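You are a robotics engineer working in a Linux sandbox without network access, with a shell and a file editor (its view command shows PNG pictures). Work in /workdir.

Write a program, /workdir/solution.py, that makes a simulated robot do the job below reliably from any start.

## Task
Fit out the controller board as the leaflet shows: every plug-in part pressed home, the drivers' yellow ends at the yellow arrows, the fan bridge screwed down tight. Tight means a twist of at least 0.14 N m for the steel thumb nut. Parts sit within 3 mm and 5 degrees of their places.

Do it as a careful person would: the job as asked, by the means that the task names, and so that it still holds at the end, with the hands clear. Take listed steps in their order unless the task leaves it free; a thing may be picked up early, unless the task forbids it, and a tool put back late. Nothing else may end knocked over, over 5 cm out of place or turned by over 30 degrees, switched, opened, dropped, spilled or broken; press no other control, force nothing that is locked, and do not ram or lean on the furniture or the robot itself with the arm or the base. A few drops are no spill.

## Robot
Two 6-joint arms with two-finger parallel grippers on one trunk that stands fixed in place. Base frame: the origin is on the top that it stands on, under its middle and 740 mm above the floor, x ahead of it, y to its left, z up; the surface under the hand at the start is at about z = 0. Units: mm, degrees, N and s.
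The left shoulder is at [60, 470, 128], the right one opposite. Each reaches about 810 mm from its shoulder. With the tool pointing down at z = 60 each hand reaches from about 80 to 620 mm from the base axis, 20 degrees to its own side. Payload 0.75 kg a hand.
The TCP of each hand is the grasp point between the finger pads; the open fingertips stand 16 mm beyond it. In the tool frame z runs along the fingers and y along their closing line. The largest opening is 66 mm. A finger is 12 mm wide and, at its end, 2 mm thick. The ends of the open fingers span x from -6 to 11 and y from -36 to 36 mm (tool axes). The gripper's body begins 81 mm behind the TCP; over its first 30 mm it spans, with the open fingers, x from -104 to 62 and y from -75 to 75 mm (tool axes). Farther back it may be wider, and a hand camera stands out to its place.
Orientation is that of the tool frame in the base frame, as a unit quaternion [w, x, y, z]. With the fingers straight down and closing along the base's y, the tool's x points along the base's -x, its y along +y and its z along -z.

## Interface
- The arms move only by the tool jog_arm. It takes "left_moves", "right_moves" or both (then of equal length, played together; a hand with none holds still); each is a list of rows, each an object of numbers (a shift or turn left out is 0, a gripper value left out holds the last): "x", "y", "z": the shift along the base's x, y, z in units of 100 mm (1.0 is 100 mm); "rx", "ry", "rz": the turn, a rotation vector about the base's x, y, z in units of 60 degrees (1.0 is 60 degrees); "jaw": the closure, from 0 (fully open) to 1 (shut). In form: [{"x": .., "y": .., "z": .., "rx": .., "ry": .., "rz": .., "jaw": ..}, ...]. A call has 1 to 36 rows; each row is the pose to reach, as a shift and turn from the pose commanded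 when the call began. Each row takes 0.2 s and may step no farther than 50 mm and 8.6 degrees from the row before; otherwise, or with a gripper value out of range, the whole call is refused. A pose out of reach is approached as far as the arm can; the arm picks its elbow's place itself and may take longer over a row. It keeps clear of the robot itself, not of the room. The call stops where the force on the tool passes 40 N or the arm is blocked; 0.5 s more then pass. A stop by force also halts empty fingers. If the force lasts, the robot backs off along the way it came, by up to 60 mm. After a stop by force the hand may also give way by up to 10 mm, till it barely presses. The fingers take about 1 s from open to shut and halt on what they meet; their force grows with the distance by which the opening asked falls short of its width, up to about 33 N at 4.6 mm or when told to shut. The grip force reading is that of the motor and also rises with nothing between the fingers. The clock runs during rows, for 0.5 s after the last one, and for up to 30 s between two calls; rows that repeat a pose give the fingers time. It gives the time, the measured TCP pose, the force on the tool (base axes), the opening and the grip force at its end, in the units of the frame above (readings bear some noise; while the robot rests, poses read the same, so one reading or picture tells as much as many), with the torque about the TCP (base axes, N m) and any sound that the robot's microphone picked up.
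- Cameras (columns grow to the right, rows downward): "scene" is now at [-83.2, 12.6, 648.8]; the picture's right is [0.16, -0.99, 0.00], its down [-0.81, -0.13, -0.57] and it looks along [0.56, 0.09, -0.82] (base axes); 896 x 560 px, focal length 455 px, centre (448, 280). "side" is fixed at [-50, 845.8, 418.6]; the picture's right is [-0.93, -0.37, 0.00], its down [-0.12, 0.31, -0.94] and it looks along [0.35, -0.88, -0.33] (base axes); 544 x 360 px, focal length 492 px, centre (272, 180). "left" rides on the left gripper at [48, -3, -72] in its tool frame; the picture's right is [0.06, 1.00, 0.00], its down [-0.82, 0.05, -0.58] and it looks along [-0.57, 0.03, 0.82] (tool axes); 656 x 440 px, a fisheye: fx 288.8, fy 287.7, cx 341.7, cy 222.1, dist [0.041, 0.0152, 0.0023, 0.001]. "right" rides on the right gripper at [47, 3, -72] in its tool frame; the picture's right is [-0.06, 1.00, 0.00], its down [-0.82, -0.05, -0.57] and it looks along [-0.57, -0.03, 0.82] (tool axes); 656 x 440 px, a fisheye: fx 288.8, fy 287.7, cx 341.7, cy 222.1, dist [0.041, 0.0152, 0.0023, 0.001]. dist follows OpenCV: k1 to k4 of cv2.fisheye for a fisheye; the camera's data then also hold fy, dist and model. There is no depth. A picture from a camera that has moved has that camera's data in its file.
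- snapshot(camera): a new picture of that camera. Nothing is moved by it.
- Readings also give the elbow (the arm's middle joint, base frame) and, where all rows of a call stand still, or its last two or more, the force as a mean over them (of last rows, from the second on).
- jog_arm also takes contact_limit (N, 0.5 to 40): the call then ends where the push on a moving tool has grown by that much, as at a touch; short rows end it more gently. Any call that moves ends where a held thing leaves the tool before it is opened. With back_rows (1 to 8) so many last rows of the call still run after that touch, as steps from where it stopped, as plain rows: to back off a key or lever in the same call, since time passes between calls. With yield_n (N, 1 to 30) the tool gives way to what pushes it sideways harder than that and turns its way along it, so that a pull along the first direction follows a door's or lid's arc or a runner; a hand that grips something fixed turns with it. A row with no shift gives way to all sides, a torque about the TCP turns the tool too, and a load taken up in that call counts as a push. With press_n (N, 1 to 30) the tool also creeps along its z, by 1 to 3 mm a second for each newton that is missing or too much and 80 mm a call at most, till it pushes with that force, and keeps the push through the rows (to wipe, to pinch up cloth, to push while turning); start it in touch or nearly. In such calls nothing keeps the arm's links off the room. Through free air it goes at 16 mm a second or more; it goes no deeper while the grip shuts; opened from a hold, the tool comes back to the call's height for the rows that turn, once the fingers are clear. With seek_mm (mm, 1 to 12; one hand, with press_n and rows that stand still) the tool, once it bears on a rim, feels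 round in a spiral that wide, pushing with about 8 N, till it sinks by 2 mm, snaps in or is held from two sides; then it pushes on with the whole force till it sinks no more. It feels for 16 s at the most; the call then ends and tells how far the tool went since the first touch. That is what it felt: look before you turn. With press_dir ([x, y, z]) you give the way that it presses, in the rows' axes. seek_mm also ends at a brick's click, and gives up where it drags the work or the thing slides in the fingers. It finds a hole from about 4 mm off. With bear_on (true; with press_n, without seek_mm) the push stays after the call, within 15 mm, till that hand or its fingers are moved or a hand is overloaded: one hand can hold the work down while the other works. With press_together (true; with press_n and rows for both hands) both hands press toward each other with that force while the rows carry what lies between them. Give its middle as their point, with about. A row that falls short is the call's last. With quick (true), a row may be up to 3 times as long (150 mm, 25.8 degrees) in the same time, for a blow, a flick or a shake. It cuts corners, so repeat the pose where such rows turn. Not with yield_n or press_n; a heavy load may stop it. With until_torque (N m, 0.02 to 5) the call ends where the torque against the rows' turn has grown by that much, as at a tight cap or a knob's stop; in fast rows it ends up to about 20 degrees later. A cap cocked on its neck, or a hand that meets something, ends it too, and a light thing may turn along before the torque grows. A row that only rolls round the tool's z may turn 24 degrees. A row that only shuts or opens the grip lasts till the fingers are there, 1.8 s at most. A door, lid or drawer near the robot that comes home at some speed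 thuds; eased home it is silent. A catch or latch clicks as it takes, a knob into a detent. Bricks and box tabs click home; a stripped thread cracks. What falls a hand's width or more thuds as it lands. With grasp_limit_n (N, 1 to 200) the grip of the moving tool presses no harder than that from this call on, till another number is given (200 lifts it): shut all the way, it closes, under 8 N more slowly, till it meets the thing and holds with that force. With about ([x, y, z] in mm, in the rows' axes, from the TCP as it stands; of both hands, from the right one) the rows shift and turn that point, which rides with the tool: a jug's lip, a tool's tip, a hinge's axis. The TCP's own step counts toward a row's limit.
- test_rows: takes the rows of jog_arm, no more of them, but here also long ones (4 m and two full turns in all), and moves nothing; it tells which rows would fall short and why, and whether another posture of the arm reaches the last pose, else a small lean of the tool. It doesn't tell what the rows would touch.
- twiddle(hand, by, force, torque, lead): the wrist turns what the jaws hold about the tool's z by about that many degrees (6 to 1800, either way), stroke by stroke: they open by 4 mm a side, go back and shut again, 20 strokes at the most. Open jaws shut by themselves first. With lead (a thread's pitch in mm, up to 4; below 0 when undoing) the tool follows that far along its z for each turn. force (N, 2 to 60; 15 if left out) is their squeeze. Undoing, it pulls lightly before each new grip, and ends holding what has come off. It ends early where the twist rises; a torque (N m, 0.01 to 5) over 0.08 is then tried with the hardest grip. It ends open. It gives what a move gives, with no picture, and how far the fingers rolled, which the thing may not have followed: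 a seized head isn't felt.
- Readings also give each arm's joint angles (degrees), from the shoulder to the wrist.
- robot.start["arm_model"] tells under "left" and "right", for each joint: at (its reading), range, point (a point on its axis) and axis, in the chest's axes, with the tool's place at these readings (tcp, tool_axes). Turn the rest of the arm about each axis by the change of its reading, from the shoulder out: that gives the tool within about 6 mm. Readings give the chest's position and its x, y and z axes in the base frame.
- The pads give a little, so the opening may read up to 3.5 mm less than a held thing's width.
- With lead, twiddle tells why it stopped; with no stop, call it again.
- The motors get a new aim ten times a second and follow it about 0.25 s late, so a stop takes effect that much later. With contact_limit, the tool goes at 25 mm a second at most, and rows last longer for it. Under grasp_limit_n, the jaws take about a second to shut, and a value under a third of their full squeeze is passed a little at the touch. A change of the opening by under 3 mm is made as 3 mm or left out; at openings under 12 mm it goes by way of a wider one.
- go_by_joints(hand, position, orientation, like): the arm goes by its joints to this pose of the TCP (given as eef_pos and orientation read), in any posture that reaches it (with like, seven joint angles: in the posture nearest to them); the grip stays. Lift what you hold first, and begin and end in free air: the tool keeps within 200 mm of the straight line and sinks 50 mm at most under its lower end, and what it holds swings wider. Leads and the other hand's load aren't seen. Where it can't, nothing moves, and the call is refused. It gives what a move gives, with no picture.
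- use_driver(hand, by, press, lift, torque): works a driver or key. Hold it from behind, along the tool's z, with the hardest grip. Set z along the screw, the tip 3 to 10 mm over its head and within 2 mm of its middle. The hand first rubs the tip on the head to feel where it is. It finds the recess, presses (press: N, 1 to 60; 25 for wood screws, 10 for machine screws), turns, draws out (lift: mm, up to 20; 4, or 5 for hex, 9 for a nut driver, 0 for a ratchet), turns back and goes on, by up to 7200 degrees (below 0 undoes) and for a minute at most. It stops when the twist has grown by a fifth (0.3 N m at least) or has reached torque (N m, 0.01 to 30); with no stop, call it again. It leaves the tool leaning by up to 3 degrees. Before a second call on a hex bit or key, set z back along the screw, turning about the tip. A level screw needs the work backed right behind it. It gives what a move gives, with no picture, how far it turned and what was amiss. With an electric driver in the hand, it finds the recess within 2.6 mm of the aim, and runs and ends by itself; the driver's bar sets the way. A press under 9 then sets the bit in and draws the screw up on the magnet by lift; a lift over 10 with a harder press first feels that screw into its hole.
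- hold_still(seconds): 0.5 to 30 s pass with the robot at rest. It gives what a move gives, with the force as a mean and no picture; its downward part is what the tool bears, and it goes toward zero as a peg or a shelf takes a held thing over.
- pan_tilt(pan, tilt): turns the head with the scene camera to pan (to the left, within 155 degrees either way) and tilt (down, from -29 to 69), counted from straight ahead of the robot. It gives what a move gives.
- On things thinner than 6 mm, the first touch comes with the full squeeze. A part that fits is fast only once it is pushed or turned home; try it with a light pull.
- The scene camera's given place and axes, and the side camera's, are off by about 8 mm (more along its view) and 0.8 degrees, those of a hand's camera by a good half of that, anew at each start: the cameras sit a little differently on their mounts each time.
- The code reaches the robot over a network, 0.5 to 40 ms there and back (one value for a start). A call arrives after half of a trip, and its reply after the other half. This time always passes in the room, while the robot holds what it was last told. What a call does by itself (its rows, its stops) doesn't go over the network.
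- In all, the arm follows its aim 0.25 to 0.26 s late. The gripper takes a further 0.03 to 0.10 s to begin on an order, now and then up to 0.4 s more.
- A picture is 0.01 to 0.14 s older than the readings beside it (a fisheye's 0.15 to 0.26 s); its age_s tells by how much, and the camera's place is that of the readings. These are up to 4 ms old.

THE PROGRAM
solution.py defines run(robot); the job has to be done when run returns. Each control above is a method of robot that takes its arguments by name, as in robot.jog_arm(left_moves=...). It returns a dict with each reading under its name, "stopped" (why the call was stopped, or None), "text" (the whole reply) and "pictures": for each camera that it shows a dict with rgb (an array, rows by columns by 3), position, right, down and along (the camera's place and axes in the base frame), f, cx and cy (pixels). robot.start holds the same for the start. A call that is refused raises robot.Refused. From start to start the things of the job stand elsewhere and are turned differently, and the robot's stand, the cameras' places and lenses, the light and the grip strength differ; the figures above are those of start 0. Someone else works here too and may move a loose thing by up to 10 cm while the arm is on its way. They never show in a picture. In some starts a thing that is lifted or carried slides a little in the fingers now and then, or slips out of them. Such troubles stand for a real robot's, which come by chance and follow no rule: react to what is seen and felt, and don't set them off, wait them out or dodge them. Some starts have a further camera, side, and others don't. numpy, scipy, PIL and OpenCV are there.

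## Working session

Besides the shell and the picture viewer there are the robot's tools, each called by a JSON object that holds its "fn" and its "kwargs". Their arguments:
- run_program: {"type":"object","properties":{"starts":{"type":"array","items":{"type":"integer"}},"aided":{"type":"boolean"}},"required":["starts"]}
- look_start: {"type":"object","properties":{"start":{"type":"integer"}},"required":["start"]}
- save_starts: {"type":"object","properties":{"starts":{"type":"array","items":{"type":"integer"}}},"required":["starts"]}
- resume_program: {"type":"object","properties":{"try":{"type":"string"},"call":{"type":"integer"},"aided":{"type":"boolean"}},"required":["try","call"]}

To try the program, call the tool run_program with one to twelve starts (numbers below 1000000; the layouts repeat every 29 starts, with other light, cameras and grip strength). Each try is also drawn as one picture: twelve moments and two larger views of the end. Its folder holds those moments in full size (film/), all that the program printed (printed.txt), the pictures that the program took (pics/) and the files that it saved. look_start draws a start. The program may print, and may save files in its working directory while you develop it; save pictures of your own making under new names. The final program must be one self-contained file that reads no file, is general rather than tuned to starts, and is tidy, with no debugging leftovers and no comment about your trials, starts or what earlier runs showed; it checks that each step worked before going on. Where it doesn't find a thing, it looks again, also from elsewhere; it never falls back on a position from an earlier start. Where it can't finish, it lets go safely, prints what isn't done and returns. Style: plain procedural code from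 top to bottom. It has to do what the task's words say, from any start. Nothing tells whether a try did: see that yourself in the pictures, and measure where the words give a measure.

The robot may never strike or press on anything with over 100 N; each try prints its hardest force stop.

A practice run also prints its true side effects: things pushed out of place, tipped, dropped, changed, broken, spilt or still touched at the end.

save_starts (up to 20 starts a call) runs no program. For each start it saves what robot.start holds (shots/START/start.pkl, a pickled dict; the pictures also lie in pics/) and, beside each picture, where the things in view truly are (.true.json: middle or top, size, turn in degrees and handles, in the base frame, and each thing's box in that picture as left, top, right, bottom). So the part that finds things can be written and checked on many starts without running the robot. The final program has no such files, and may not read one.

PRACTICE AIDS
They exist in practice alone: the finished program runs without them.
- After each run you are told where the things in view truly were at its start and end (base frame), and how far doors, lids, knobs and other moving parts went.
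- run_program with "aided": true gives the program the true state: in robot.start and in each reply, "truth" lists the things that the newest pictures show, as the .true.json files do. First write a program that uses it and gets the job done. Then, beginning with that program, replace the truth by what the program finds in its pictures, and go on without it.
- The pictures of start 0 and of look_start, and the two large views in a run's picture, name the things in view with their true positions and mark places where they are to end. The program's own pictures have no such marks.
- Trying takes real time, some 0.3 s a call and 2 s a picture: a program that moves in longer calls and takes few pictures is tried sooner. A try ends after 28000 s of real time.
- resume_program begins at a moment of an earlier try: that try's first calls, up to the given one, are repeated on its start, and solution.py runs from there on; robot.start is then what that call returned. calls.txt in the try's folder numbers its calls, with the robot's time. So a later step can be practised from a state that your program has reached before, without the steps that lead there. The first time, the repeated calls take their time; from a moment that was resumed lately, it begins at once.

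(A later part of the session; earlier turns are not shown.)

{"fn": "run_program", "kwargs": {"starts": [21,22,23,24,25,26,27,28,63,43,44,29], "aided": true}}

```text
start 21: the program ran to its end; ended at 3584 s after 2519 calls; force stops 27, the hardest at 58 N; side effects: none; picture: runs/031_start21/film.png
truly, at the start (base frame, mm): fan bridge middle [458.0, 210.0, 23.0], turned -76.0 degrees; stepper driver middle [290.0, 374.0, 18.0], turned -90.0 degrees; stepper driver middle [287.0, 347.0, 14.0], turned 82.0 degrees; stepper driver middle [452.0, 346.0, 12.0], turned -39.0 degrees; stepper driver middle [342.0, 284.0, 8.0], turned -23.0 degrees; red fuse middle [180.0, 99.0, 3.0], turned -157.0 degrees; blue fuse middle [301.0, 13.0, 9.0], turned 124.0 degrees; grey relay middle [432.0, -86.0, 8.0], turned 93.0 degrees; memory stick middle [282.0, -20.0, 28.0], turned -93.0 degrees; green terminal plug middle [236.0, 7.0, 12.0], turned -55.0 degrees; orange terminal plug middle [253.0, -39.0, 12.0], turned -147.0 degrees; black terminal plug middle [368.0, -102.0, 5.0], turned -86.0 degrees; steel thumb nut middle [196.0, 220.0, 7.0], turned 172.0 degrees; steel thumb nut middle [142.0, 247.0, 7.0], turned 56.0 degrees; driver holder middle [290.0, 348.0, 6.0], turned -90.0 degrees; red scrap tray middle [295.0, 472.0, 12.0], turned -90.0 degrees
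truly, at the end (base frame, mm): fan bridge middle [321.0, 170.0, 59.0], turned -90.0 degrees; stepper driver middle [321.0, 218.0, 27.0], turned -90.0 degrees; stepper driver middle [321.0, 122.0, 27.0], turned -90.0 degrees; stepper driver middle [321.0, 154.0, 27.0], turned -90.0 degrees; stepper driver middle [321.0, 186.0, 27.0], turned -90.0 degrees; red fuse middle [279.0, 240.0, 25.0], turned 90.0 degrees; blue fuse middle [281.0, 19.0, 9.0], turned 124.0 degrees; grey relay middle [279.0, 148.0, 31.0], turned -90.0 degrees; memory stick middle [261.0, -14.0, 28.0], turned -93.0 degrees; green terminal plug middle [241.0, 228.0, 29.0], turned 90.0 degrees; orange terminal plug middle [241.0, 168.0, 27.0], turned -87.0 degrees; black terminal plug middle [241.0, 115.0, 25.0], turned 91.0 degrees; steel thumb nut middle [209.0, 249.0, 7.0], turned 130.0 degrees; steel thumb nut middle [168.0, 23.0, 9.0], turned 1.0 degrees; driver holder middle [290.0, 348.0, 6.0], turned -90.0 degrees; red scrap tray middle [295.0, 472.0, 12.0], turned -90.0 degrees
truly, parts that move: motor pinion turns from 0 (shut) to 360 (open) degrees: 0 at the start, 0 to 0 on the way, 0 at the end
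1111011011110

start 22: the program ran to its end; ended at 2611 s after 1765 calls; force stops 0; side effects: none; picture: runs/031_start22/film.png
truly, at the start (base frame, mm): fan bridge middle [397.0, 173.0, 23.0], turned -89.0 degrees; stepper driver middle [231.0, 393.0, 13.0], turned 65.0 degrees; stepper driver middle [200.0, 303.0, 12.0], turned -155.0 degrees; stepper driver middle [435.0, 281.0, 12.0], turned -137.0 degrees; stepper driver middle [343.0, 290.0, 10.0], turned -90.0 degrees; red fuse middle [162.0, 186.0, 3.0], turned -125.0 degrees; blue fuse middle [111.0, -51.0, 3.0], turned 75.0 degrees; grey relay middle [292.0, 50.0, 11.0], turned 45.0 degrees; memory stick middle [284.0, -41.0, 28.0], turned -88.0 degrees; green terminal plug middle [252.0, -19.0, 12.0], turned -89.0 degrees; orange terminal plug middle [125.0, 18.0, 6.0], turned 50.0 degrees; black terminal plug middle [353.0, -55.0, 11.0], turned 5.0 degrees; steel thumb nut middle [246.0, 319.0, 13.0], turned -160.0 degrees; steel thumb nut middle [112.0, 101.0, 7.0], turned -172.0 degrees; driver holder middle [290.0, 348.0, 6.0], turned -90.0 degrees; red scrap tray middle [295.0, 472.0, 12.0], turned -90.0 degrees
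truly, at the end (base frame, mm): fan bridge middle [322.0, 170.0, 59.0], turned 90.0 degrees; stepper driver middle [321.0, 218.0, 27.0], turned -90.0 degrees; stepper driver middle [321.0, 154.0, 27.0], turned -90.0 degrees; stepper driver middle [321.0, 122.0, 27.0], turned -90.0 degrees; stepper driver middle [321.0, 186.0, 27.0], turned -90.0 degrees; red fuse middle [279.0, 240.0, 25.0], turned 90.0 degrees; blue fuse middle [279.0, 196.0, 25.0], turned 90.0 degrees; grey relay middle [279.0, 148.0, 31.0], turned 89.0 degrees; memory stick middle [280.0, 101.0, 36.0], turned -90.0 degrees; green terminal plug middle [241.0, 225.0, 25.0], turned -89.0 degrees; orange terminal plug middle [241.0, 170.0, 25.0], turned 90.0 degrees; black terminal plug middle [241.0, 115.0, 25.0], turned -90.0 degrees; steel thumb nut middle [321.0, 250.0, 61.0], turned -133.0 degrees; steel thumb nut middle [321.0, 90.0, 60.0], turned 79.0 degrees; driver holder middle [290.0, 348.0, 6.0], turned -90.0 degrees; red scrap tray middle [295.0, 472.0, 12.0], turned -90.0 degrees
11111111111111

start 23: the program ran to its end; ended at 3523 s after 2500 calls; force stops 12, the hardest at 51 N; side effects: none; picture: runs/031_start23/film.png
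truly, at the start (base frame, mm): fan bridge middle [396.0, 148.0, 23.0], turned -91.0 degrees; stepper driver middle [289.0, 358.0, 18.0], turned -83.0 degrees; stepper driver middle [295.0, 307.0, 18.0], turned -83.0 degrees; stepper driver middle [441.0, 379.0, 12.0], turned -9.0 degrees; stepper driver middle [391.0, 291.0, 11.0], turned -59.0 degrees; red fuse middle [166.0, -6.0, 3.0], turned 97.0 degrees; blue fuse middle [274.0, -30.0, 9.0], turned -57.0 degrees; grey relay middle [125.0, 65.0, 8.0], turned -93.0 degrees; memory stick middle [299.0, -64.0, 28.0], turned -81.0 degrees; green terminal plug middle [334.0, -6.0, 18.0], turned -81.0 degrees; orange terminal plug middle [275.0, -110.0, 8.0], turned -163.0 degrees; black terminal plug middle [375.0, -81.0, 9.0], turned -81.0 degrees; steel thumb nut middle [165.0, 175.0, 7.0], turned 94.0 degrees; steel thumb nut middle [168.0, 223.0, 7.0], turned 12.0 degrees; driver holder middle [292.0, 332.0, 6.0], turned -83.0 degrees; yellow towel middle [247.0, -194.0, 19.0], its own corners [[304.0, -247.0, 1.0], [344.0, -173.0, 1.0], [125.0, -161.0, 1.0], [178.0, -324.0, 1.0]], 27% lying open
truly, at the end (base frame, mm): fan bridge middle [321.0, 170.0, 58.0], turned -90.0 degrees; stepper driver middle [321.0, 186.0, 27.0], turned -90.0 degrees; stepper driver middle [321.0, 218.0, 27.0], turned -90.0 degrees; stepper driver middle [321.0, 122.0, 27.0], turned -90.0 degrees; stepper driver middle [321.0, 154.0, 28.0], turned -91.0 degrees; red fuse middle [279.0, 240.0, 25.0], turned 90.0 degrees; blue fuse middle [279.0, 196.0, 25.0], turned 90.0 degrees; grey relay middle [279.0, 148.0, 31.0], turned -89.0 degrees; memory stick middle [279.0, 100.0, 35.0], turned -90.0 degrees; green terminal plug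 middle [241.0, 225.0, 25.0], turned 91.0 degrees; orange terminal plug middle [319.0, -139.0, 12.0], turned -118.0 degrees; black terminal plug middle [241.0, 115.0, 25.0], turned -90.0 degrees; steel thumb nut middle [321.0, 90.0, 60.0], turned 76.0 degrees; steel thumb nut middle [321.0, 250.0, 60.0], turned 55.0 degrees; driver holder middle [291.0, 332.0, 6.0], turned -83.0 degrees; red scrap tray middle [295.0, 472.0, 12.0], turned -90.0 degrees
11111111100111

start 24: the program ran to its end; ended at 2922 s after 2022 calls; force stops 16, the hardest at 64 N; side effects: none; picture: runs/031_start24/film.png
truly, at the start (base frame, mm): fan bridge middle [417.0, 103.0, 19.0], turned -89.0 degrees; stepper driver middle [239.0, 335.0, 14.0], turned -100.0 degrees; stepper driver middle [179.0, 255.0, 12.0], turned -72.0 degrees; stepper driver middle [340.0, 374.0, 18.0], turned -90.0 degrees; stepper driver middle [318.0, 282.0, 8.0], turned -90.0 degrees; red fuse middle [99.0, 230.0, 3.0], turned 25.0 degrees; blue fuse middle [331.0, 27.0, 9.0], turned 66.0 degrees; grey relay middle [112.0, 117.0, 8.0], turned 134.0 degrees; memory stick middle [264.0, -40.0, 28.0], turned -90.0 degrees; green terminal plug middle [247.0, -74.0, 9.0], turned -63.0 degrees; orange terminal plug middle [400.0, -103.0, 6.0], turned 120.0 degrees; black terminal plug middle [436.0, -39.0, 5.0], turned 165.0 degrees; steel thumb nut middle [127.0, 322.0, 7.0], turned 114.0 degrees; steel thumb nut middle [370.0, 142.0, 9.0], turned 90.0 degrees; driver holder middle [290.0, 348.0, 6.0], turned -90.0 degrees; red scrap tray middle [295.0, 472.0, 12.0], turned -90.0 degrees
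truly, at the end (base frame, mm): fan bridge middle [321.0, 171.0, 59.0], turned -90.0 degrees; stepper driver middle [321.0, 186.0, 27.0], turned -90.0 degrees; stepper driver middle [321.0, 122.0, 27.0], turned -90.0 degrees; stepper driver middle [321.0, 218.0, 27.0], turned -90.0 degrees; stepper driver middle [321.0, 154.0, 27.0], turned -90.0 degrees; red fuse middle [279.0, 240.0, 25.0], turned 90.0 degrees; blue fuse middle [279.0, 196.0, 25.0], turned 90.0 degrees; grey relay middle [279.0, 148.0, 31.0], turned -90.0 degrees; memory stick middle [278.0, 101.0, 37.0], turned -90.0 degrees; green terminal plug middle [241.0, 225.0, 25.0], turned -90.0 degrees; orange terminal plug middle [241.0, 170.0, 25.0], turned -91.0 degrees; black terminal plug middle [241.0, 115.0, 25.0], turned 91.0 degrees; steel thumb nut middle [321.0, 250.0, 61.0], turned -14.0 degrees; steel thumb nut middle [321.0, 90.0, 60.0], turned 120.0 degrees; driver holder middle [289.0, 348.0, 6.0], turned -90.0 degrees; red scrap tray middle [295.0, 472.0, 12.0], turned -90.0 degrees
11111111111111

start 25: the program ran to its end; ended at 2579 s after 1763 calls; force stops 0; side effects: none; picture: runs/031_start25/film.png
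truly, at the start (base frame, mm): fan bridge middle [407.0, 154.0, 23.0], turned -88.0 degrees; stepper driver middle [316.0, 358.0, 14.0], turned 88.0 degrees; stepper driver middle [242.0, 290.0, 11.0], turned -105.0 degrees; stepper driver middle [434.0, 284.0, 12.0], turned -77.0 degrees; stepper driver middle [404.0, 281.0, 12.0], turned 3.0 degrees; red fuse middle [302.0, 14.0, 9.0], turned 123.0 degrees; blue fuse middle [137.0, -79.0, 3.0], turned -29.0 degrees; grey relay middle [84.0, 204.0, 8.0], turned 51.0 degrees; memory stick middle [249.0, -60.0, 28.0], turned -80.0 degrees; green terminal plug middle [260.0, -7.0, 12.0], turned -177.0 degrees; orange terminal plug middle [279.0, -82.0, 12.0], turned 53.0 degrees; black terminal plug middle [424.0, -4.0, 5.0], turned -79.0 degrees; steel thumb nut middle [136.0, 174.0, 7.0], turned -132.0 degrees; steel thumb nut middle [161.0, 230.0, 7.0], turned -114.0 degrees; driver holder middle [290.0, 348.0, 6.0], turned -90.0 degrees; yellow towel middle [247.0, -194.0, 19.0], its own corners [[304.0, -247.0, 1.0], [344.0, -173.0, 1.0], [125.0, -161.0, 1.0], [178.0, -324.0, 1.0]], 27% lying open
truly, at the end (base frame, mm): fan bridge middle [321.0, 170.0, 59.0], turned -90.0 degrees; stepper driver middle [321.0, 218.0, 27.0], turned -90.0 degrees; stepper driver middle [321.0, 186.0, 28.0], turned -89.0 degrees; stepper driver middle [321.0, 122.0, 28.0], turned -91.0 degrees; stepper driver middle [321.0, 154.0, 27.0], turned -90.0 degrees; red fuse middle [279.0, 240.0, 25.0], turned 90.0 degrees; blue fuse middle [279.0, 196.0, 25.0], turned -90.0 degrees; grey relay middle [279.0, 148.0, 31.0], turned -89.0 degrees; memory stick middle [278.0, 99.0, 36.0], turned -90.0 degrees; green terminal plug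 middle [241.0, 225.0, 25.0], turned 90.0 degrees; orange terminal plug middle [241.0, 170.0, 25.0], turned -90.0 degrees; black terminal plug middle [241.0, 115.0, 25.0], turned 92.0 degrees; steel thumb nut middle [321.0, 90.0, 60.0], turned -42.0 degrees; steel thumb nut middle [321.0, 250.0, 61.0], turned -145.0 degrees; driver holder middle [290.0, 348.0, 6.0], turned -90.0 degrees; red scrap tray middle [295.0, 472.0, 12.0], turned -90.0 degrees
11111111111111

start 26: the program ran to its end; ended at 3585 s after 2459 calls; force stops 15, the hardest at 51 N; side effects: none; picture: runs/031_start26/film.png
truly, at the start (base frame, mm): fan bridge middle [454.0, 146.0, 23.0], turned -100.0 degrees; stepper driver middle [289.0, 333.0, 19.0], turned -90.0 degrees; stepper driver middle [164.0, 281.0, 12.0], turned 100.0 degrees; stepper driver middle [314.0, 412.0, 10.0], turned 94.0 degrees; stepper driver middle [435.0, 264.0, 12.0], turned -60.0 degrees; red fuse middle [89.0, 33.0, 3.0], turned 164.0 degrees; blue fuse middle [458.0, 12.0, 3.0], turned 106.0 degrees; grey relay middle [127.0, 190.0, 8.0], turned -14.0 degrees; memory stick middle [268.0, -34.0, 28.0], turned -90.0 degrees; green terminal plug middle [295.0, 40.0, 12.0], turned 53.0 degrees; orange terminal plug middle [297.0, -17.0, 12.0], turned 135.0 degrees; black terminal plug middle [464.0, -80.0, 5.0], turned -58.0 degrees; steel thumb nut middle [70.0, 320.0, 7.0], turned 148.0 degrees; steel thumb nut middle [210.0, 215.0, 9.0], turned 156.0 degrees; black thumb nut middle [280.0, 630.0, 94.0], turned -90.0 degrees; motor pinion middle [280.0, 595.0, 60.0], turned to 0.0 degrees (shut 0.0, open 360.0)
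truly, at the end (base frame, mm): fan bridge middle [322.0, 170.0, 59.0], turned -90.0 degrees; stepper driver middle [146.0, 70.0, 25.0], turned -76.0 degrees; stepper driver middle [321.0, 218.0, 27.0], turned -90.0 degrees; stepper driver middle [314.0, 412.0, 10.0], turned 94.0 degrees; stepper driver middle [321.0, 186.0, 27.0], turned -90.0 degrees; red fuse middle [279.0, 240.0, 25.0], turned 90.0 degrees; blue fuse middle [279.0, 196.0, 25.0], turned -90.0 degrees; grey relay middle [279.0, 148.0, 31.0], turned 89.0 degrees; memory stick middle [280.0, 99.0, 36.0], turned -90.0 degrees; green terminal plug middle [241.0, 225.0, 25.0], turned 90.0 degrees; orange terminal plug middle [241.0, 170.0, 25.0], turned -91.0 degrees; black terminal plug middle [241.0, 115.0, 25.0], turned 92.0 degrees; steel thumb nut middle [321.0, 90.0, 60.0], turned 63.0 degrees; steel thumb nut middle [321.0, 250.0, 61.0], turned 118.0 degrees; red scrap tray middle [295.0, 472.0, 12.0], turned -90.0 degrees; motor pinion middle [280.0, 595.0, 60.0], turned to 0.0 degrees (shut 0.0, open 360.0)
truly, parts that move: motor pinion turns from 0 (shut) to 360 (open) degrees: 0 at the start, 0 to 0 on the way, 0 at the end
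11001111111111

start 27: the program ran to its end; ended at 2571 s after 1724 calls; force stops 0; side effects: none; picture: runs/031_start27/film.png
truly, at the start (base frame, mm): fan bridge middle [414.0, 156.0, 23.0], turned -84.0 degrees; stepper driver middle [226.0, 353.0, 14.0], turned -97.0 degrees; stepper driver middle [268.0, 293.0, 12.0], turned -93.0 degrees; stepper driver middle [340.0, 345.0, 14.0], turned -169.0 degrees; stepper driver middle [436.0, 338.0, 12.0], turned 83.0 degrees; red fuse middle [75.0, 60.0, 3.0], turned -38.0 degrees; blue fuse middle [133.0, 308.0, 3.0], turned -56.0 degrees; grey relay middle [267.0, 6.0, 11.0], turned -104.0 degrees; memory stick middle [259.0, -80.0, 28.0], turned -89.0 degrees; green terminal plug middle [155.0, 103.0, 6.0], turned 59.0 degrees; orange terminal plug middle [381.0, -59.0, 8.0], turned -102.0 degrees; black terminal plug middle [419.0, -2.0, 5.0], turned -100.0 degrees; steel thumb nut middle [220.0, 302.0, 13.0], turned -2.0 degrees; steel thumb nut middle [189.0, 254.0, 7.0], turned 76.0 degrees; driver holder middle [290.0, 348.0, 6.0], turned -90.0 degrees; yellow towel middle [247.0, -194.0, 19.0], its own corners [[304.0, -247.0, 1.0], [344.0, -173.0, 1.0], [125.0, -161.0, 1.0], [178.0, -324.0, 1.0]], 27% lying open
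truly, at the end (base frame, mm): fan bridge middle [320.0, 170.0, 59.0], turned -90.0 degrees; stepper driver middle [321.0, 218.0, 27.0], turned -90.0 degrees; stepper driver middle [321.0, 154.0, 28.0], turned -91.0 degrees; stepper driver middle [321.0, 186.0, 27.0], turned -90.0 degrees; stepper driver middle [321.0, 122.0, 27.0], turned -90.0 degrees; red fuse middle [279.0, 240.0, 25.0], turned 90.0 degrees; blue fuse middle [279.0, 196.0, 25.0], turned 90.0 degrees; grey relay middle [279.0, 148.0, 31.0], turned -89.0 degrees; memory stick middle [279.0, 100.0, 35.0], turned -90.0 degrees; green terminal plug middle [241.0, 225.0, 25.0], turned 90.0 degrees; orange terminal plug middle [241.0, 170.0, 25.0], turned 90.0 degrees; black terminal plug middle [241.0, 115.0, 25.0], turned -88.0 degrees; steel thumb nut middle [321.0, 90.0, 60.0], turned 129.0 degrees; steel thumb nut middle [321.0, 250.0, 61.0], turned 107.0 degrees; driver holder middle [290.0, 348.0, 6.0], turned -90.0 degrees; red scrap tray middle [295.0, 472.0, 12.0], turned -90.0 degrees
11111111111111

start 28: the program ran to its end; ended at 2633 s after 1787 calls; force stops 0; side effects: none; picture: runs/031_start28/film.png
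truly, at the start (base frame, mm): fan bridge middle [443.0, 149.0, 23.0], turned -86.0 degrees; stepper driver middle [269.0, 382.0, 14.0], turned 6.0 degrees; stepper driver middle [271.0, 322.0, 14.0], turned -87.0 degrees; stepper driver middle [446.0, 320.0, 12.0], turned 117.0 degrees; stepper driver middle [392.0, 292.0, 9.0], turned 0.0 degrees; red fuse middle [284.0, 32.0, 9.0], turned 114.0 degrees; blue fuse middle [369.0, 214.0, 3.0], turned 73.0 degrees; grey relay middle [197.0, 19.0, 12.0], turned 20.0 degrees; memory stick middle [268.0, -34.0, 28.0], turned -90.0 degrees; green terminal plug middle [384.0, 60.0, 6.0], turned -6.0 degrees; orange terminal plug middle [134.0, -43.0, 6.0], turned 149.0 degrees; black terminal plug middle [427.0, -95.0, 5.0], turned 146.0 degrees; steel thumb nut middle [131.0, 165.0, 7.0], turned 137.0 degrees; steel thumb nut middle [203.0, 189.0, 9.0], turned -55.0 degrees; driver holder middle [292.0, 335.0, 6.0], turned -87.0 degrees; red scrap tray middle [295.0, 472.0, 12.0], turned -90.0 degrees
truly, at the end (base frame, mm): fan bridge middle [320.0, 170.0, 59.0], turned 90.0 degrees; stepper driver middle [321.0, 218.0, 27.0], turned -90.0 degrees; stepper driver middle [321.0, 186.0, 27.0], turned -90.0 degrees; stepper driver middle [321.0, 122.0, 28.0], turned -90.0 degrees; stepper driver middle [321.0, 154.0, 27.0], turned -90.0 degrees; red fuse middle [279.0, 240.0, 25.0], turned -90.0 degrees; blue fuse middle [279.0, 196.0, 25.0], turned -90.0 degrees; grey relay middle [279.0, 148.0, 31.0], turned -88.0 degrees; memory stick middle [279.0, 100.0, 35.0], turned -91.0 degrees; green terminal plug middle [241.0, 225.0, 25.0], turned 91.0 degrees; orange terminal plug middle [241.0, 170.0, 25.0], turned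 -89.0 degrees; black terminal plug middle [241.0, 115.0, 25.0], turned 92.0 degrees; steel thumb nut middle [321.0, 250.0, 61.0], turned 103.0 degrees; steel thumb nut middle [321.0, 90.0, 60.0], turned -30.0 degrees; driver holder middle [292.0, 335.0, 6.0], turned -87.0 degrees; red scrap tray middle [295.0, 472.0, 12.0], turned -90.0 degrees
11111111111111

start 63: the program ran to its end; ended at 3427 s after 2485 calls; force stops 26, the hardest at 47 N; side effects: care towel was pushed out of place; picture: runs/031_start63/film.png
truly, at the start (base frame, mm): fan bridge middle [460.0, 165.0, 23.0], turned -99.0 degrees; stepper driver middle [227.0, 372.0, 18.0], turned -85.0 degrees; stepper driver middle [170.0, 298.0, 14.0], turned -52.0 degrees; stepper driver middle [478.0, 347.0, 12.0], turned 15.0 degrees; stepper driver middle [309.0, 315.0, 14.0], turned 58.0 degrees; red fuse middle [182.0, -30.0, 3.0], turned 163.0 degrees; blue fuse middle [386.0, 263.0, 3.0], turned 136.0 degrees; grey relay middle [441.0, -4.0, 24.0], turned -4.0 degrees; memory stick middle [343.0, -25.0, 28.0], turned -94.0 degrees; green terminal plug middle [197.0, 98.0, 6.0], turned -35.0 degrees; orange terminal plug middle [392.0, 0.0, 12.0], turned 79.0 degrees; black terminal plug middle [447.0, 41.0, 11.0], turned 58.0 degrees; steel thumb nut middle [130.0, 197.0, 7.0], turned -54.0 degrees; steel thumb nut middle [403.0, 339.0, 7.0], turned 177.0 degrees; red scrap tray middle [295.0, 472.0, 12.0], turned -90.0 degrees; motor pinion middle [280.0, 595.0, 60.0], turned to 0.0 degrees (shut 0.0, open 360.0)
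truly, at the end (base frame, mm): fan bridge middle [460.0, 165.0, 23.0], turned -99.0 degrees; stepper driver middle [321.0, 218.0, 27.0], turned -90.0 degrees; stepper driver middle [321.0, 186.0, 27.0], turned -90.0 degrees; stepper driver middle [321.0, 122.0, 27.0], turned -90.0 degrees; stepper driver middle [321.0, 154.0, 28.0], turned -90.0 degrees; red fuse middle [279.0, 240.0, 25.0], turned -90.0 degrees; blue fuse middle [279.0, 196.0, 25.0], turned -90.0 degrees; grey relay middle [264.0, 128.0, 55.0], turned 71.0 degrees; memory stick middle [232.0, 43.0, 22.0], turned 169.0 degrees; green terminal plug middle [200.0, 107.0, 6.0], turned -41.0 degrees; orange terminal plug middle [241.0, 170.0, 25.0], turned -89.0 degrees; black terminal plug middle [319.0, 58.0, 6.0], turned 162.0 degrees; steel thumb nut middle [130.0, 197.0, 7.0], turned -54.0 degrees; steel thumb nut middle [403.0, 339.0, 7.0], turned 177.0 degrees; red scrap tray middle [295.0, 472.0, 12.0], turned -90.0 degrees; driver holder middle [229.0, 347.0, 6.0], turned -85.0 degrees
truly, parts that move: motor pinion turns from 0 (shut) to 360 (open) degrees: 0 at the start, 0 to 0 on the way, 0 at the end
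1111110001

start 43: the program ran to its end; ended at 3089 s after 2239 calls; force stops 0; side effects: none; picture: runs/031_start43/film.png
truly, at the start (base frame, mm): fan bridge middle [395.0, 97.0, 21.0], turned 79.0 degrees; stepper driver middle [242.0, 349.0, 8.0], turned -70.0 degrees; stepper driver middle [215.0, 353.0, 12.0], turned 33.0 degrees; stepper driver middle [363.0, 327.0, 14.0], turned -72.0 degrees; stepper driver middle [379.0, 287.0, 11.0], turned -108.0 degrees; red fuse middle [365.0, -76.0, 3.0], turned -8.0 degrees; blue fuse middle [348.0, -46.0, 9.0], turned -156.0 degrees; grey relay middle [157.0, 88.0, 8.0], turned -162.0 degrees; memory stick middle [268.0, -34.0, 28.0], turned -90.0 degrees; green terminal plug middle [288.0, 57.0, 6.0], turned -178.0 degrees; orange terminal plug middle [183.0, -95.0, 6.0], turned -14.0 degrees; black terminal plug middle [251.0, -99.0, 5.0], turned 18.0 degrees; steel thumb nut middle [135.0, 184.0, 7.0], turned 12.0 degrees; steel thumb nut middle [280.0, 352.0, 13.0], turned 96.0 degrees; driver holder middle [337.0, 347.0, 6.0], turned -91.0 degrees; red scrap tray middle [295.0, 472.0, 12.0], turned -90.0 degrees
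truly, at the end (base frame, mm): fan bridge middle [321.0, 169.0, 59.0], turned 90.0 degrees; stepper driver middle [321.0, 186.0, 27.0], turned -90.0 degrees; stepper driver middle [321.0, 122.0, 27.0], turned -90.0 degrees; stepper driver middle [321.0, 154.0, 27.0], turned -90.0 degrees; stepper driver middle [321.0, 218.0, 28.0], turned -89.0 degrees; red fuse middle [279.0, 240.0, 25.0], turned 90.0 degrees; blue fuse middle [279.0, 196.0, 25.0], turned -90.0 degrees; grey relay middle [279.0, 148.0, 31.0], turned -89.0 degrees; memory stick middle [280.0, 99.0, 36.0], turned -90.0 degrees; green terminal plug middle [241.0, 225.0, 25.0], turned -89.0 degrees; orange terminal plug middle [241.0, 170.0, 25.0], turned 91.0 degrees; black terminal plug middle [241.0, 115.0, 25.0], turned -88.0 degrees; steel thumb nut middle [321.0, 250.0, 61.0], turned 48.0 degrees; steel thumb nut middle [278.0, 351.0, 13.0], turned 96.0 degrees; driver holder middle [336.0, 346.0, 6.0], turned -91.0 degrees; red scrap tray middle [295.0, 472.0, 12.0], turned -90.0 degrees
11111111111110

start 44: the program ran to its end; ended at 2478 s after 1673 calls; force stops 0; side effects: none; picture: runs/031_start44/film.png
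truly, at the start (base frame, mm): fan bridge middle [374.0, 166.0, 22.0], turned 84.0 degrees; stepper driver middle [309.0, 363.0, 14.0], turned 84.0 degrees; stepper driver middle [290.0, 322.0, 18.0], turned -90.0 degrees; stepper driver middle [363.0, 394.0, 14.0], turned -120.0 degrees; stepper driver middle [340.0, 322.0, 18.0], turned -90.0 degrees; red fuse middle [28.0, 73.0, 3.0], turned -28.0 degrees; blue fuse middle [133.0, 194.0, 3.0], turned 123.0 degrees; grey relay middle [350.0, -97.0, 8.0], turned -66.0 degrees; memory stick middle [298.0, -22.0, 28.0], turned -90.0 degrees; green terminal plug middle [280.0, 12.0, 12.0], turned 129.0 degrees; orange terminal plug middle [267.0, -83.0, 6.0], turned -141.0 degrees; black terminal plug middle [372.0, -36.0, 11.0], turned 28.0 degrees; steel thumb nut middle [196.0, 181.0, 9.0], turned -105.0 degrees; steel thumb nut middle [441.0, 300.0, 7.0], turned -104.0 degrees; driver holder middle [290.0, 348.0, 6.0], turned -90.0 degrees; red scrap tray middle [295.0, 472.0, 12.0], turned -90.0 degrees
truly, at the end (base frame, mm): fan bridge middle [320.0, 170.0, 59.0], turned 90.0 degrees; stepper driver middle [321.0, 154.0, 27.0], turned -90.0 degrees; stepper driver middle [321.0, 186.0, 28.0], turned -90.0 degrees; stepper driver middle [321.0, 122.0, 28.0], turned -90.0 degrees; stepper driver middle [321.0, 218.0, 28.0], turned -90.0 degrees; red fuse middle [279.0, 240.0, 25.0], turned 90.0 degrees; blue fuse middle [279.0, 196.0, 25.0], turned 90.0 degrees; grey relay middle [279.0, 148.0, 31.0], turned 90.0 degrees; memory stick middle [279.0, 100.0, 35.0], turned -91.0 degrees; green terminal plug middle [241.0, 225.0, 25.0], turned 90.0 degrees; orange terminal plug middle [241.0, 170.0, 25.0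], turned -89.0 degrees; black terminal plug middle [241.0, 115.0, 25.0], turned 92.0 degrees; steel thumb nut middle [321.0, 90.0, 60.0], turned 139.0 degrees; steel thumb nut middle [321.0, 250.0, 61.0], turned 144.0 degrees; driver holder middle [289.0, 349.0, 6.0], turned -91.0 degrees; red scrap tray middle [295.0, 472.0, 12.0], turned -90.0 degrees
11111111111111

start 29: the program ran to its end; ended at 2583 s after 1784 calls; force stops 1, the hardest at 42 N; side effects: none; picture: runs/031_start29/film.png
truly, at the start (base frame, mm): fan bridge middle [429.0, 150.0, 23.0], turned -89.0 degrees; stepper driver middle [298.0, 346.0, 14.0], turned -98.0 degrees; stepper driver middle [275.0, 280.0, 8.0], turned -161.0 degrees; stepper driver middle [380.0, 398.0, 12.0], turned 53.0 degrees; stepper driver middle [369.0, 265.0, 12.0], turned -160.0 degrees; red fuse middle [90.0, 152.0, 3.0], turned -57.0 degrees; blue fuse middle [235.0, -28.0, 3.0], turned -123.0 degrees; grey relay middle [196.0, 174.0, 12.0], turned 133.0 degrees; memory stick middle [349.0, -62.0, 28.0], turned -74.0 degrees; green terminal plug middle [192.0, 109.0, 6.0], turned 38.0 degrees; orange terminal plug middle [85.0, 38.0, 6.0], turned -32.0 degrees; black terminal plug middle [384.0, 23.0, 11.0], turned 121.0 degrees; steel thumb nut middle [209.0, 351.0, 13.0], turned -161.0 degrees; steel thumb nut middle [383.0, 322.0, 7.0], turned -32.0 degrees; driver holder middle [290.0, 348.0, 6.0], turned -90.0 degrees; red scrap tray middle [295.0, 472.0, 12.0], turned -90.0 degrees
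truly, at the end (base frame, mm): fan bridge middle [321.0, 170.0, 59.0], turned -90.0 degrees; stepper driver middle [321.0, 186.0, 28.0], turned -89.0 degrees; stepper driver middle [321.0, 218.0, 27.0], turned -90.0 degrees; stepper driver middle [321.0, 154.0, 27.0], turned -90.0 degrees; stepper driver middle [321.0, 122.0, 27.0], turned -90.0 degrees; red fuse middle [279.0, 240.0, 25.0], turned 90.0 degrees; blue fuse middle [279.0, 196.0, 25.0], turned 90.0 degrees; grey relay middle [279.0, 148.0, 31.0], turned -89.0 degrees; memory stick middle [278.0, 95.0, 37.0], turned -89.0 degrees; green terminal plug middle [241.0, 225.0, 25.0], turned -91.0 degrees; orange terminal plug middle [241.0, 170.0, 25.0], turned 90.0 degrees; black terminal plug middle [241.0, 115.0, 25.0], turned -89.0 degrees; steel thumb nut middle [321.0, 90.0, 60.0], turned -156.0 degrees; steel thumb nut middle [321.0, 250.0, 61.0], turned 59.0 degrees; driver holder middle [289.0, 348.0, 6.0], turned -90.0 degrees; red scrap tray middle [293.0, 473.0, 12.0], turned -90.0 degrees
11111111111111
```

```bash
cd /workdir; cat lg.sh; for s in 29 24 22 25 43 26; do echo "--- $s"; awk '/=== task 7/,/done 7/' runs/031_start$s/log.txt | grep -v "CHECKPOINT\|lined\|reach\|REFUSED" | cut -c1-190 | tail -22; done
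```

```text
#!/bin/bash
# short log: lg.sh run [grep -v pattern]
cut -c1-400 runs/$1/log.txt | grep -v "^CHECK" | sed -e 's/stopped in row \([0-9]*\) ([a-z]* hand)/row \1/' -e 's/the force on the tool changed by as much as was asked; the commanded pose now lies on the row.s line, as far along as the tool got/CONTACT/' -e 's/it sank and bears again, or is held from two sides; the commanded pose is now the measured one/SANK/' -e 's/np.float64(\([-0-9.]*\))/\1/g' -e 's/  */ /g' | grep -v "${2:-zzzz}" | cut -c1-${3:-170}
--- 29
1413/1037/171 push 12 [0.25 0.   4.24] F [ 1.9 -3.3 18.2] asked [ 0.  0. 12.] gap 6.8  
1416/1038/171 push 22 [ 0.13 -0.05  3.88] F [ 0.2 -3.9 19. ] asked [-1.32  2.64 22.  ] gap 6.8  
1418/1039/171 push 32 [-0.34  0.02  3.49] F [ 2.5 -1.9 24.3] asked [-1.38  5.72 32.  ] gap 6.8  
1421/1040/171 push 42 [0.03 2.05 1.48] F [-1.5 -3.2 29.8] asked [-3.65  7.26 42.  ] gap 6.8  
1424/1041/171 push 46 [-0.42  1.24  0.77] F [ 5.2  3.4 31.3] asked [-2.43 11.45 45.84] gap 6.8  
1427/1042/171 push 49 [0.44 2.06 0.32] F [-7.2 -2.4 30.6] asked [-6.92  9.73 48.84] gap 6.8  
1430/1043/171 push 52 [-0.96  1.3  -0.25] F [ 9.1  1.7 32.8] asked [-1.92 13.29 51.84] gap 6.8  
1430/1045/171 pushed [-0.77  2.09  0.22] 
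1435/1049/171 left true [278.0, 101.0, 37.0] yaw -91.0 tilt 4, off [ 0.7 -1.2 -3.4] tilt 0 
1443/1058/172 inspect memory stick trust 0.42 met 1.18 ok #80
1443/1059/172 SEAT memory stick felt 0.0 aside 0.8 up 2.3 turn 3.7 true [278.0, 101.0, 37.0] yaw -91.0 tilt 4, off [ 0.2  0.  -1.1] tilt 4 
1457/1068/173 push 12 [-0.82  0.38  2.59] F [-1.6  0.5 14.5] asked [ 0.  0. 12.] gap 0.0  
1460/1069/173 push 22 [-1.83  0.71  2.26] F [ 2.2  0.9 19.7] asked [ 0.62 -0.09 22.  ] gap 0.0  
1463/1070/173 push 32 [2.91 1.75 1.98] F [-2.6 -6.7 26.6] asked [-2.6  -0.25 32.  ] gap 0.0  
1466/1071/173 push 40 [-3.16 -4.15  0.71] F [13.9 -2.3 27.3] asked [ 1.81  4.75 39.68] gap 0.0  
1468/1072/173 push 47 [ 0.89 -0.97  0.07] F [-3.1 -5.1 31.1] asked [-3.19  3.28 46.52] gap 0.0  
1471/1073/173 stop left stopped in row 10 (left hand): the force on the tool passed its limit at 42 N (the readings are from after the stop); the commanded pose is now the measured one [-1.2
1471/1074/173 push 50 [-1.08 -1.12  0.76] F [-1.2  2.4 -1. ] asked [ 0.    6.58 49.52] gap 0.0  
1472/1075/173 eased 0.9 [-1.08 -1.22  0.86] F [-1.3, 1.2, -1.7] 
1486/1086/174 inspect memory stick trust 0.40 met 1.26 ok #81
1486/1087/174 SEAT memory stick felt 0.9 aside 0.4 up 0.2 turn 2.2 true [278.0, 100.0, 35.0] yaw -90.0 tilt 2, off [ 0.3  0.1 -1.2] tilt 2 
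1486/1087/174 done 7 memory stick True rss 314 
--- 24
1303/928/152 at grip [ 0.64  0.14 -0.58] gap 16.5 F [3.1, -6.2, 1.1] 
1304/929/152 shut 6.9 of 8.0 
1324/945/154 held left met 1.14 trust 0.37 gap 6.9 moved [-0.6  0.6  0.1 -1.   1.2 -2.3] true [246.0, 11.0, 130.0] yaw 164.0 tilt 42, off [-0.  -0.8 -1.1] tilt 41 #70
1324/945/154 goal slant 1 room 3.0 
1344/960/155 lowered to 5.6 [ 0.53 -0.68  8.99] F [-2.1, 2.5, -1.0]  
1347/961/155 nudged [ 1.09 -0.9   9.01] [-1.0, 1.1, 9.9] 
1356/962/155 stop left stopped in row 10 (left hand): it sank and bears again, or is held from two sides; the commanded pose is now the measured one [-2.2, 1.6, -0.8] 
1357/964/155 looked [ 9.63 -2.33 -1.81] 
1360/965/155 lifted out [ 9.45 -3.02 10.68] F [2.4, -4.1, -0.8] gap 6.9 
1379/981/156 held left met 1.09 trust 0.37 gap 6.9 moved [ 0.8 -0.7 -1.4  0.9 -0.4  2.3] true [245.0, 13.0, 138.0] yaw 164.0 tilt 42, off [-0.1 -0.4 -0.1] tilt 43 #71
1379/981/156 goal slant 1 room 3.0 
1395/992/157 lowered to 5.6 [-0.24 -0.27  8.09] F [-3.3, 2.6, -2.0]  
1397/993/157 nudged [-0.27  0.08  7.46] [-0.5, 0.7, 5.7] 
1400/994/157 push 12 [-0.03 -0.04  2.6 ] F [ 0.3 -2.3 12.8] asked [ 0.  0. 12.] gap 6.9  
1403/995/157 push 22 [ 0.07 -0.09  0.82] F [ 0.9  0.3 22.6] asked [-0.26  1.81 22.  ] gap 6.9  
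1406/996/157 push 32 [ 0.17 -0.32  0.54] F [ 0.1 -1.9 30. ] asked [-0.92  1.5  32.  ] gap 6.9  
1408/997/157 push 36 [ 0.17 -0.36  0.47] F [ 0.9  0.  30.7] asked [-0.87  2.76 35.6 ] gap 6.9  
1409/999/157 pushed [ 0.36 -0.52  0.15] 
1414/1003/157 left true [279.0, 100.0, 35.0] yaw -90.0 tilt 0, off [-0.4 -0.2 -1.3] tilt 0 
1425/1012/158 inspect memory stick trust 0.48 met 1.34 ok #72
1425/1013/158 SEAT memory stick felt 0.0 aside 0.2 up 0.0 turn 0.1 true [279.0, 100.0, 35.0] yaw -90.0 tilt 0, off [-0.3 -0.4 -1.3] tilt 0 
1425/1013/158 done 7 memory stick True rss 310 
--- 22
1372/964/155 === task 7 memory stick 
1384/975/157 inspect memory stick trust 0.25 met 0.50 ok #73
1384/975/158 plan left  worth 2.60 hold 1.00 margin 3.0 slant 2 width 8.0 up [ 0.   -0.03  1.  ] 
1408/991/159 at grip [0.37 0.01 1.79] gap 16.7 F [3.5, -7.5, -0.7] 
1409/992/159 shut 6.8 of 8.0 
1427/1007/160 held left met 1.23 trust 0.31 gap 6.8 moved [ 0.8 -0.1 -0.4 -0.1  1.3 -0.6] true [252.0, 16.0, 143.0] yaw -16.0 tilt 42, off [ 0.1 -0.9 -1. ] tilt 42 #76
1427/1007/161 goal slant 1 room 3.0 
1446/1022/161 lowered to 5.6 [-0.48 -1.22  8.48] F [0.1, 0.0, 4.2]  
1449/1023/161 nudged [-0.59 -0.77  6.69] [0.3, -1.2, 7.1] 
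1452/1024/161 push 12 [-0.15 -0.14  1.42] F [-0.5 -1.9 10.5] asked [ 0.  0. 12.] gap 6.8  
1454/1025/161 push 22 [0.12 0.06 0.37] F [ 1.9  0.2 22.3] asked [ 0.28  1.41 22.  ] gap 6.8  
1457/1026/161 push 32 [ 0.34 -0.01  0.35] F [-0.4 -4.3 28.6] asked [-1.14  1.29 32.  ] gap 6.8  
1458/1028/161 pushed [0.13 0.3  0.53] 
1463/1032/161 left true [279.0, 100.0, 35.0] yaw -91.0 tilt 0, off [-0.3 -0.2 -1.4] tilt 0 
1472/1042/163 inspect memory stick trust 0.41 met 1.27 ok #77
1472/1043/163 SEAT memory stick felt 0.0 aside 0.1 up 0.0 turn 1.3 true [279.0, 100.0, 35.0] yaw -91.0 tilt 0, off [-0.4 -0.3 -1.3] tilt 0 
1472/1043/163 done 7 memory stick True rss 310 
--- 25
1437/1011/152 === task 7 memory stick 
1449/1022/154 inspect memory stick trust 0.25 met 0.21 true [248.0, -58.0, 28.0] yaw -79.0 tilt 0, off [ 0.5 -2.8 -0.6] tilt 1 #77
1449/1022/155 plan left  worth 2.56 hold 1.00 margin 3.0 slant 1 width 8.0 up [ 0.01 -0.01  1.  ] 
1471/1036/156 at grip [1.16 0.37 0.88] gap 17.4 F [-2.4, 6.2, -1.7] 
1472/1037/156 shut 6.9 of 8.0 
1489/1051/158 held left met 1.14 trust 0.34 gap 6.9 moved [ 0.8 -0.  -2.2  0.1  0.9  0.3] true [248.0, 25.0, 141.0] yaw -16.0 tilt 42, off [ 0.1 -0.8 -0.5] tilt 42 #80
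1489/1051/158 goal slant 1 room 3.0 
1506/1064/158 lowered to 5.6 [-0.53 -0.03  7.06] F [-1.6, 2.2, -1.6]  
1509/1065/158 push 12 [-0.16 -0.    0.48] F [ 3.  -3.5 11.3] asked [ 0.  0. 12.] gap 6.9  
1511/1066/158 push 22 [-0.25  0.01 -0.14] F [-3.3  0.2 21.3] asked [-2.53  2.8  22.  ] gap 6.9  
1514/1067/158 push 32 [-0.44 -0.03 -0.11] F [ 7.1  0.5 26.7] asked [-0.09  2.65 32.  ] gap 6.9  
1515/1069/159 pushed [0.09 0.23 0.05] 
1520/1073/159 left true [279.0, 100.0, 35.0] yaw -89.0 tilt 0, off [-0.4 -0.3 -1.3] tilt 0 
1529/1083/160 inspect memory stick trust 0.40 met 1.31 ok #81
1529/1084/160 SEAT memory stick felt 0.0 aside 0.2 up 0.2 turn 0.5 true [279.0, 100.0, 35.0] yaw -89.0 tilt 0, off [-0.3 -0.2 -1.2] tilt 0 
1529/1084/160 done 7 memory stick True rss 314 
--- 43
1408/1004/183 take failed 
1420/1015/185 inspect memory stick trust 0.25 met 0.14 true [271.0, -32.0, 28.0] yaw -89.0 tilt 0, off [-2.8 -1.9 -0.3] tilt 2 #73
1420/1015/186 plan left  worth 2.59 hold 1.00 margin 3.0 slant 2 width 8.0 up [ 0.03 -0.03  1.  ] 
1439/1028/187 take failed 
1450/1039/189 inspect memory stick trust 0.25 met 0.18 true [271.0, -32.0, 28.0] yaw -89.0 tilt 0, off [-2.7 -1.7  0.3] tilt 2 #76
1450/1039/190 plan left  worth 2.60 hold 1.00 margin 3.0 slant 2 width 8.0 up [ 0.03 -0.01  1.  ] 
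1462/1045/191 take failed 
1474/1056/194 inspect memory stick trust 0.25 met 0.16 true [271.0, -32.0, 28.0] yaw -89.0 tilt 0, off [-3.4 -1.8 -0.2] tilt 2 #78
1474/1056/195 plan left  worth 2.60 hold 1.00 margin 3.0 slant 2 width 8.0 up [ 0.   -0.03  1.  ] 
1496/1071/195 at grip [-0.21 -0.43  1.05] gap 17.4 F [1.6, -3.6, 0.8] 
1497/1072/195 shut 6.9 of 8.0 
1514/1086/197 held left met 1.13 trust 0.40 gap 6.8 moved [ 1.5  0.2  0.5 -0.1  2.5 -2.2] true [246.0, 6.0, 119.0] yaw -16.0 tilt 42, off [ 0.4 -0.8 -1. ] tilt 42 #81
1514/1086/197 goal slant 2 room 3.0 
1534/1101/198 lowered to 5.6 [0.16 0.63 6.79] F [-0.3, 0.5, 2.6]  
1537/1102/198 push 12 [0.55 0.1  1.26] F [ 3.1 -1.4 12.1] asked [ 0.  0. 12.] gap 6.8  
1540/1103/198 push 22 [ 0.74  0.15 -0.61] F [-1.4 -3.3 25.4] asked [-2.04  1.2  22.  ] gap 6.8  
1542/1104/198 push 31 [ 0.41  0.15 -0.74] F [ 6.4  5.1 29.3] asked [-0.33  3.96 31.12] gap 6.8  
1543/1106/198 pushed [ 0.02 -0.73 -0.68] 
1548/1110/198 left true [279.0, 100.0, 35.0] yaw -92.0 tilt 0, off [-0.4 -0.2 -1.3] tilt 0 
1557/1120/199 inspect memory stick trust 0.45 met 1.31 ok #82
1557/1121/199 SEAT memory stick felt 0.0 aside 0.1 up 0.0 turn 1.8 true [279.0, 100.0, 35.0] yaw -92.0 tilt 0, off [-0.3 -0.1 -1.3] tilt 1 
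1557/1121/199 done 7 memory stick True rss 332 
--- 26
1825/1301/251 shut 7.0 of 8.0 
1843/1316/253 held left met 1.27 trust 0.36 gap 7.0 moved [-1.8 -0.1  0.7  0.4 -0.1 -0.5] true [250.0, 21.0, 142.0] yaw -15.0 tilt 43, off [ 0.3 -0.6 -1.2] tilt 43 #107
1843/1316/253 goal slant 0 room 3.0 
1862/1330/253 lowered to 5.6 [ 1.01 -2.23 14.81] F [0.3, -0.7, 18.2]  
1865/1331/253 nudged [ 1.37 -2.32 14.24] [1.7, -2.7, 31.7] 
1876/1332/253 stop left stopped in row 10 (left hand): it sank and bears again, or is held from two sides; the commanded pose is now the measured one [-1.5, 2.0, -2.4] 
1877/1334/254 looked [ 5.42 -0.63  7.77] 
1879/1335/254 lifted out [ 4.35 -0.08  7.91] F [-0.6, -0.8, 0.3] gap 7.0 
1897/1350/255 held left met 1.26 trust 0.33 gap 7.0 moved [ 0.2 -0.1 -1.4  0.2  0.1  0.4] true [251.0, 23.0, 129.0] yaw -15.0 tilt 41, off [-0.3 -0.5 -1.1] tilt 42 #108
1897/1350/255 goal slant 1 room 3.0 
1917/1365/256 lowered to 5.6 [-0.05  0.55  9.24] F [0.4, -0.7, 5.8]  
1919/1366/256 nudged [0.09 0.43 9.35] [0.7, -1.6, 18.8] 
1928/1367/256 stop left stopped in row 10 (left hand): it sank and bears again, or is held from two sides; the commanded pose is now the measured one [0.3, 0.4, -2.0] 
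1928/1369/256 looked [-0.44 -0.15  2.45] 
1931/1370/256 push 12 [-0.25 -0.41  1.43] F [ 0.9 -1.3 12. ] asked [ 0.  0. 12.] gap 7.0  
1934/1371/256 push 22 [-0.38 -0.42  0.43] F [-0.7  1.3 18.1] asked [-0.92  0.71 22.  ] gap 7.0  
1936/1372/256 push 32 [-0.33 -0.35  0.44] F [ 0.8 -6.7 23.5] asked [-0.67 -0.67 32.  ] gap 7.0  
1937/1374/256 pushed [-0.25  0.14  0.19] 
1942/1378/256 left true [279.0, 100.0, 35.0] yaw -90.0 tilt 1, off [-0.3 -0.2 -1.4] tilt 0 
1952/1389/258 inspect memory stick trust 0.43 met 1.29 ok #109
1952/1390/258 SEAT memory stick felt 0.0 aside 0.4 up 0.2 turn 0.9 true [279.0, 100.0, 35.0] yaw -90.0 tilt 1, off [-0.4  0.2 -1.2] tilt 1 
1952/1390/258 done 7 memory stick True rss 315 
```

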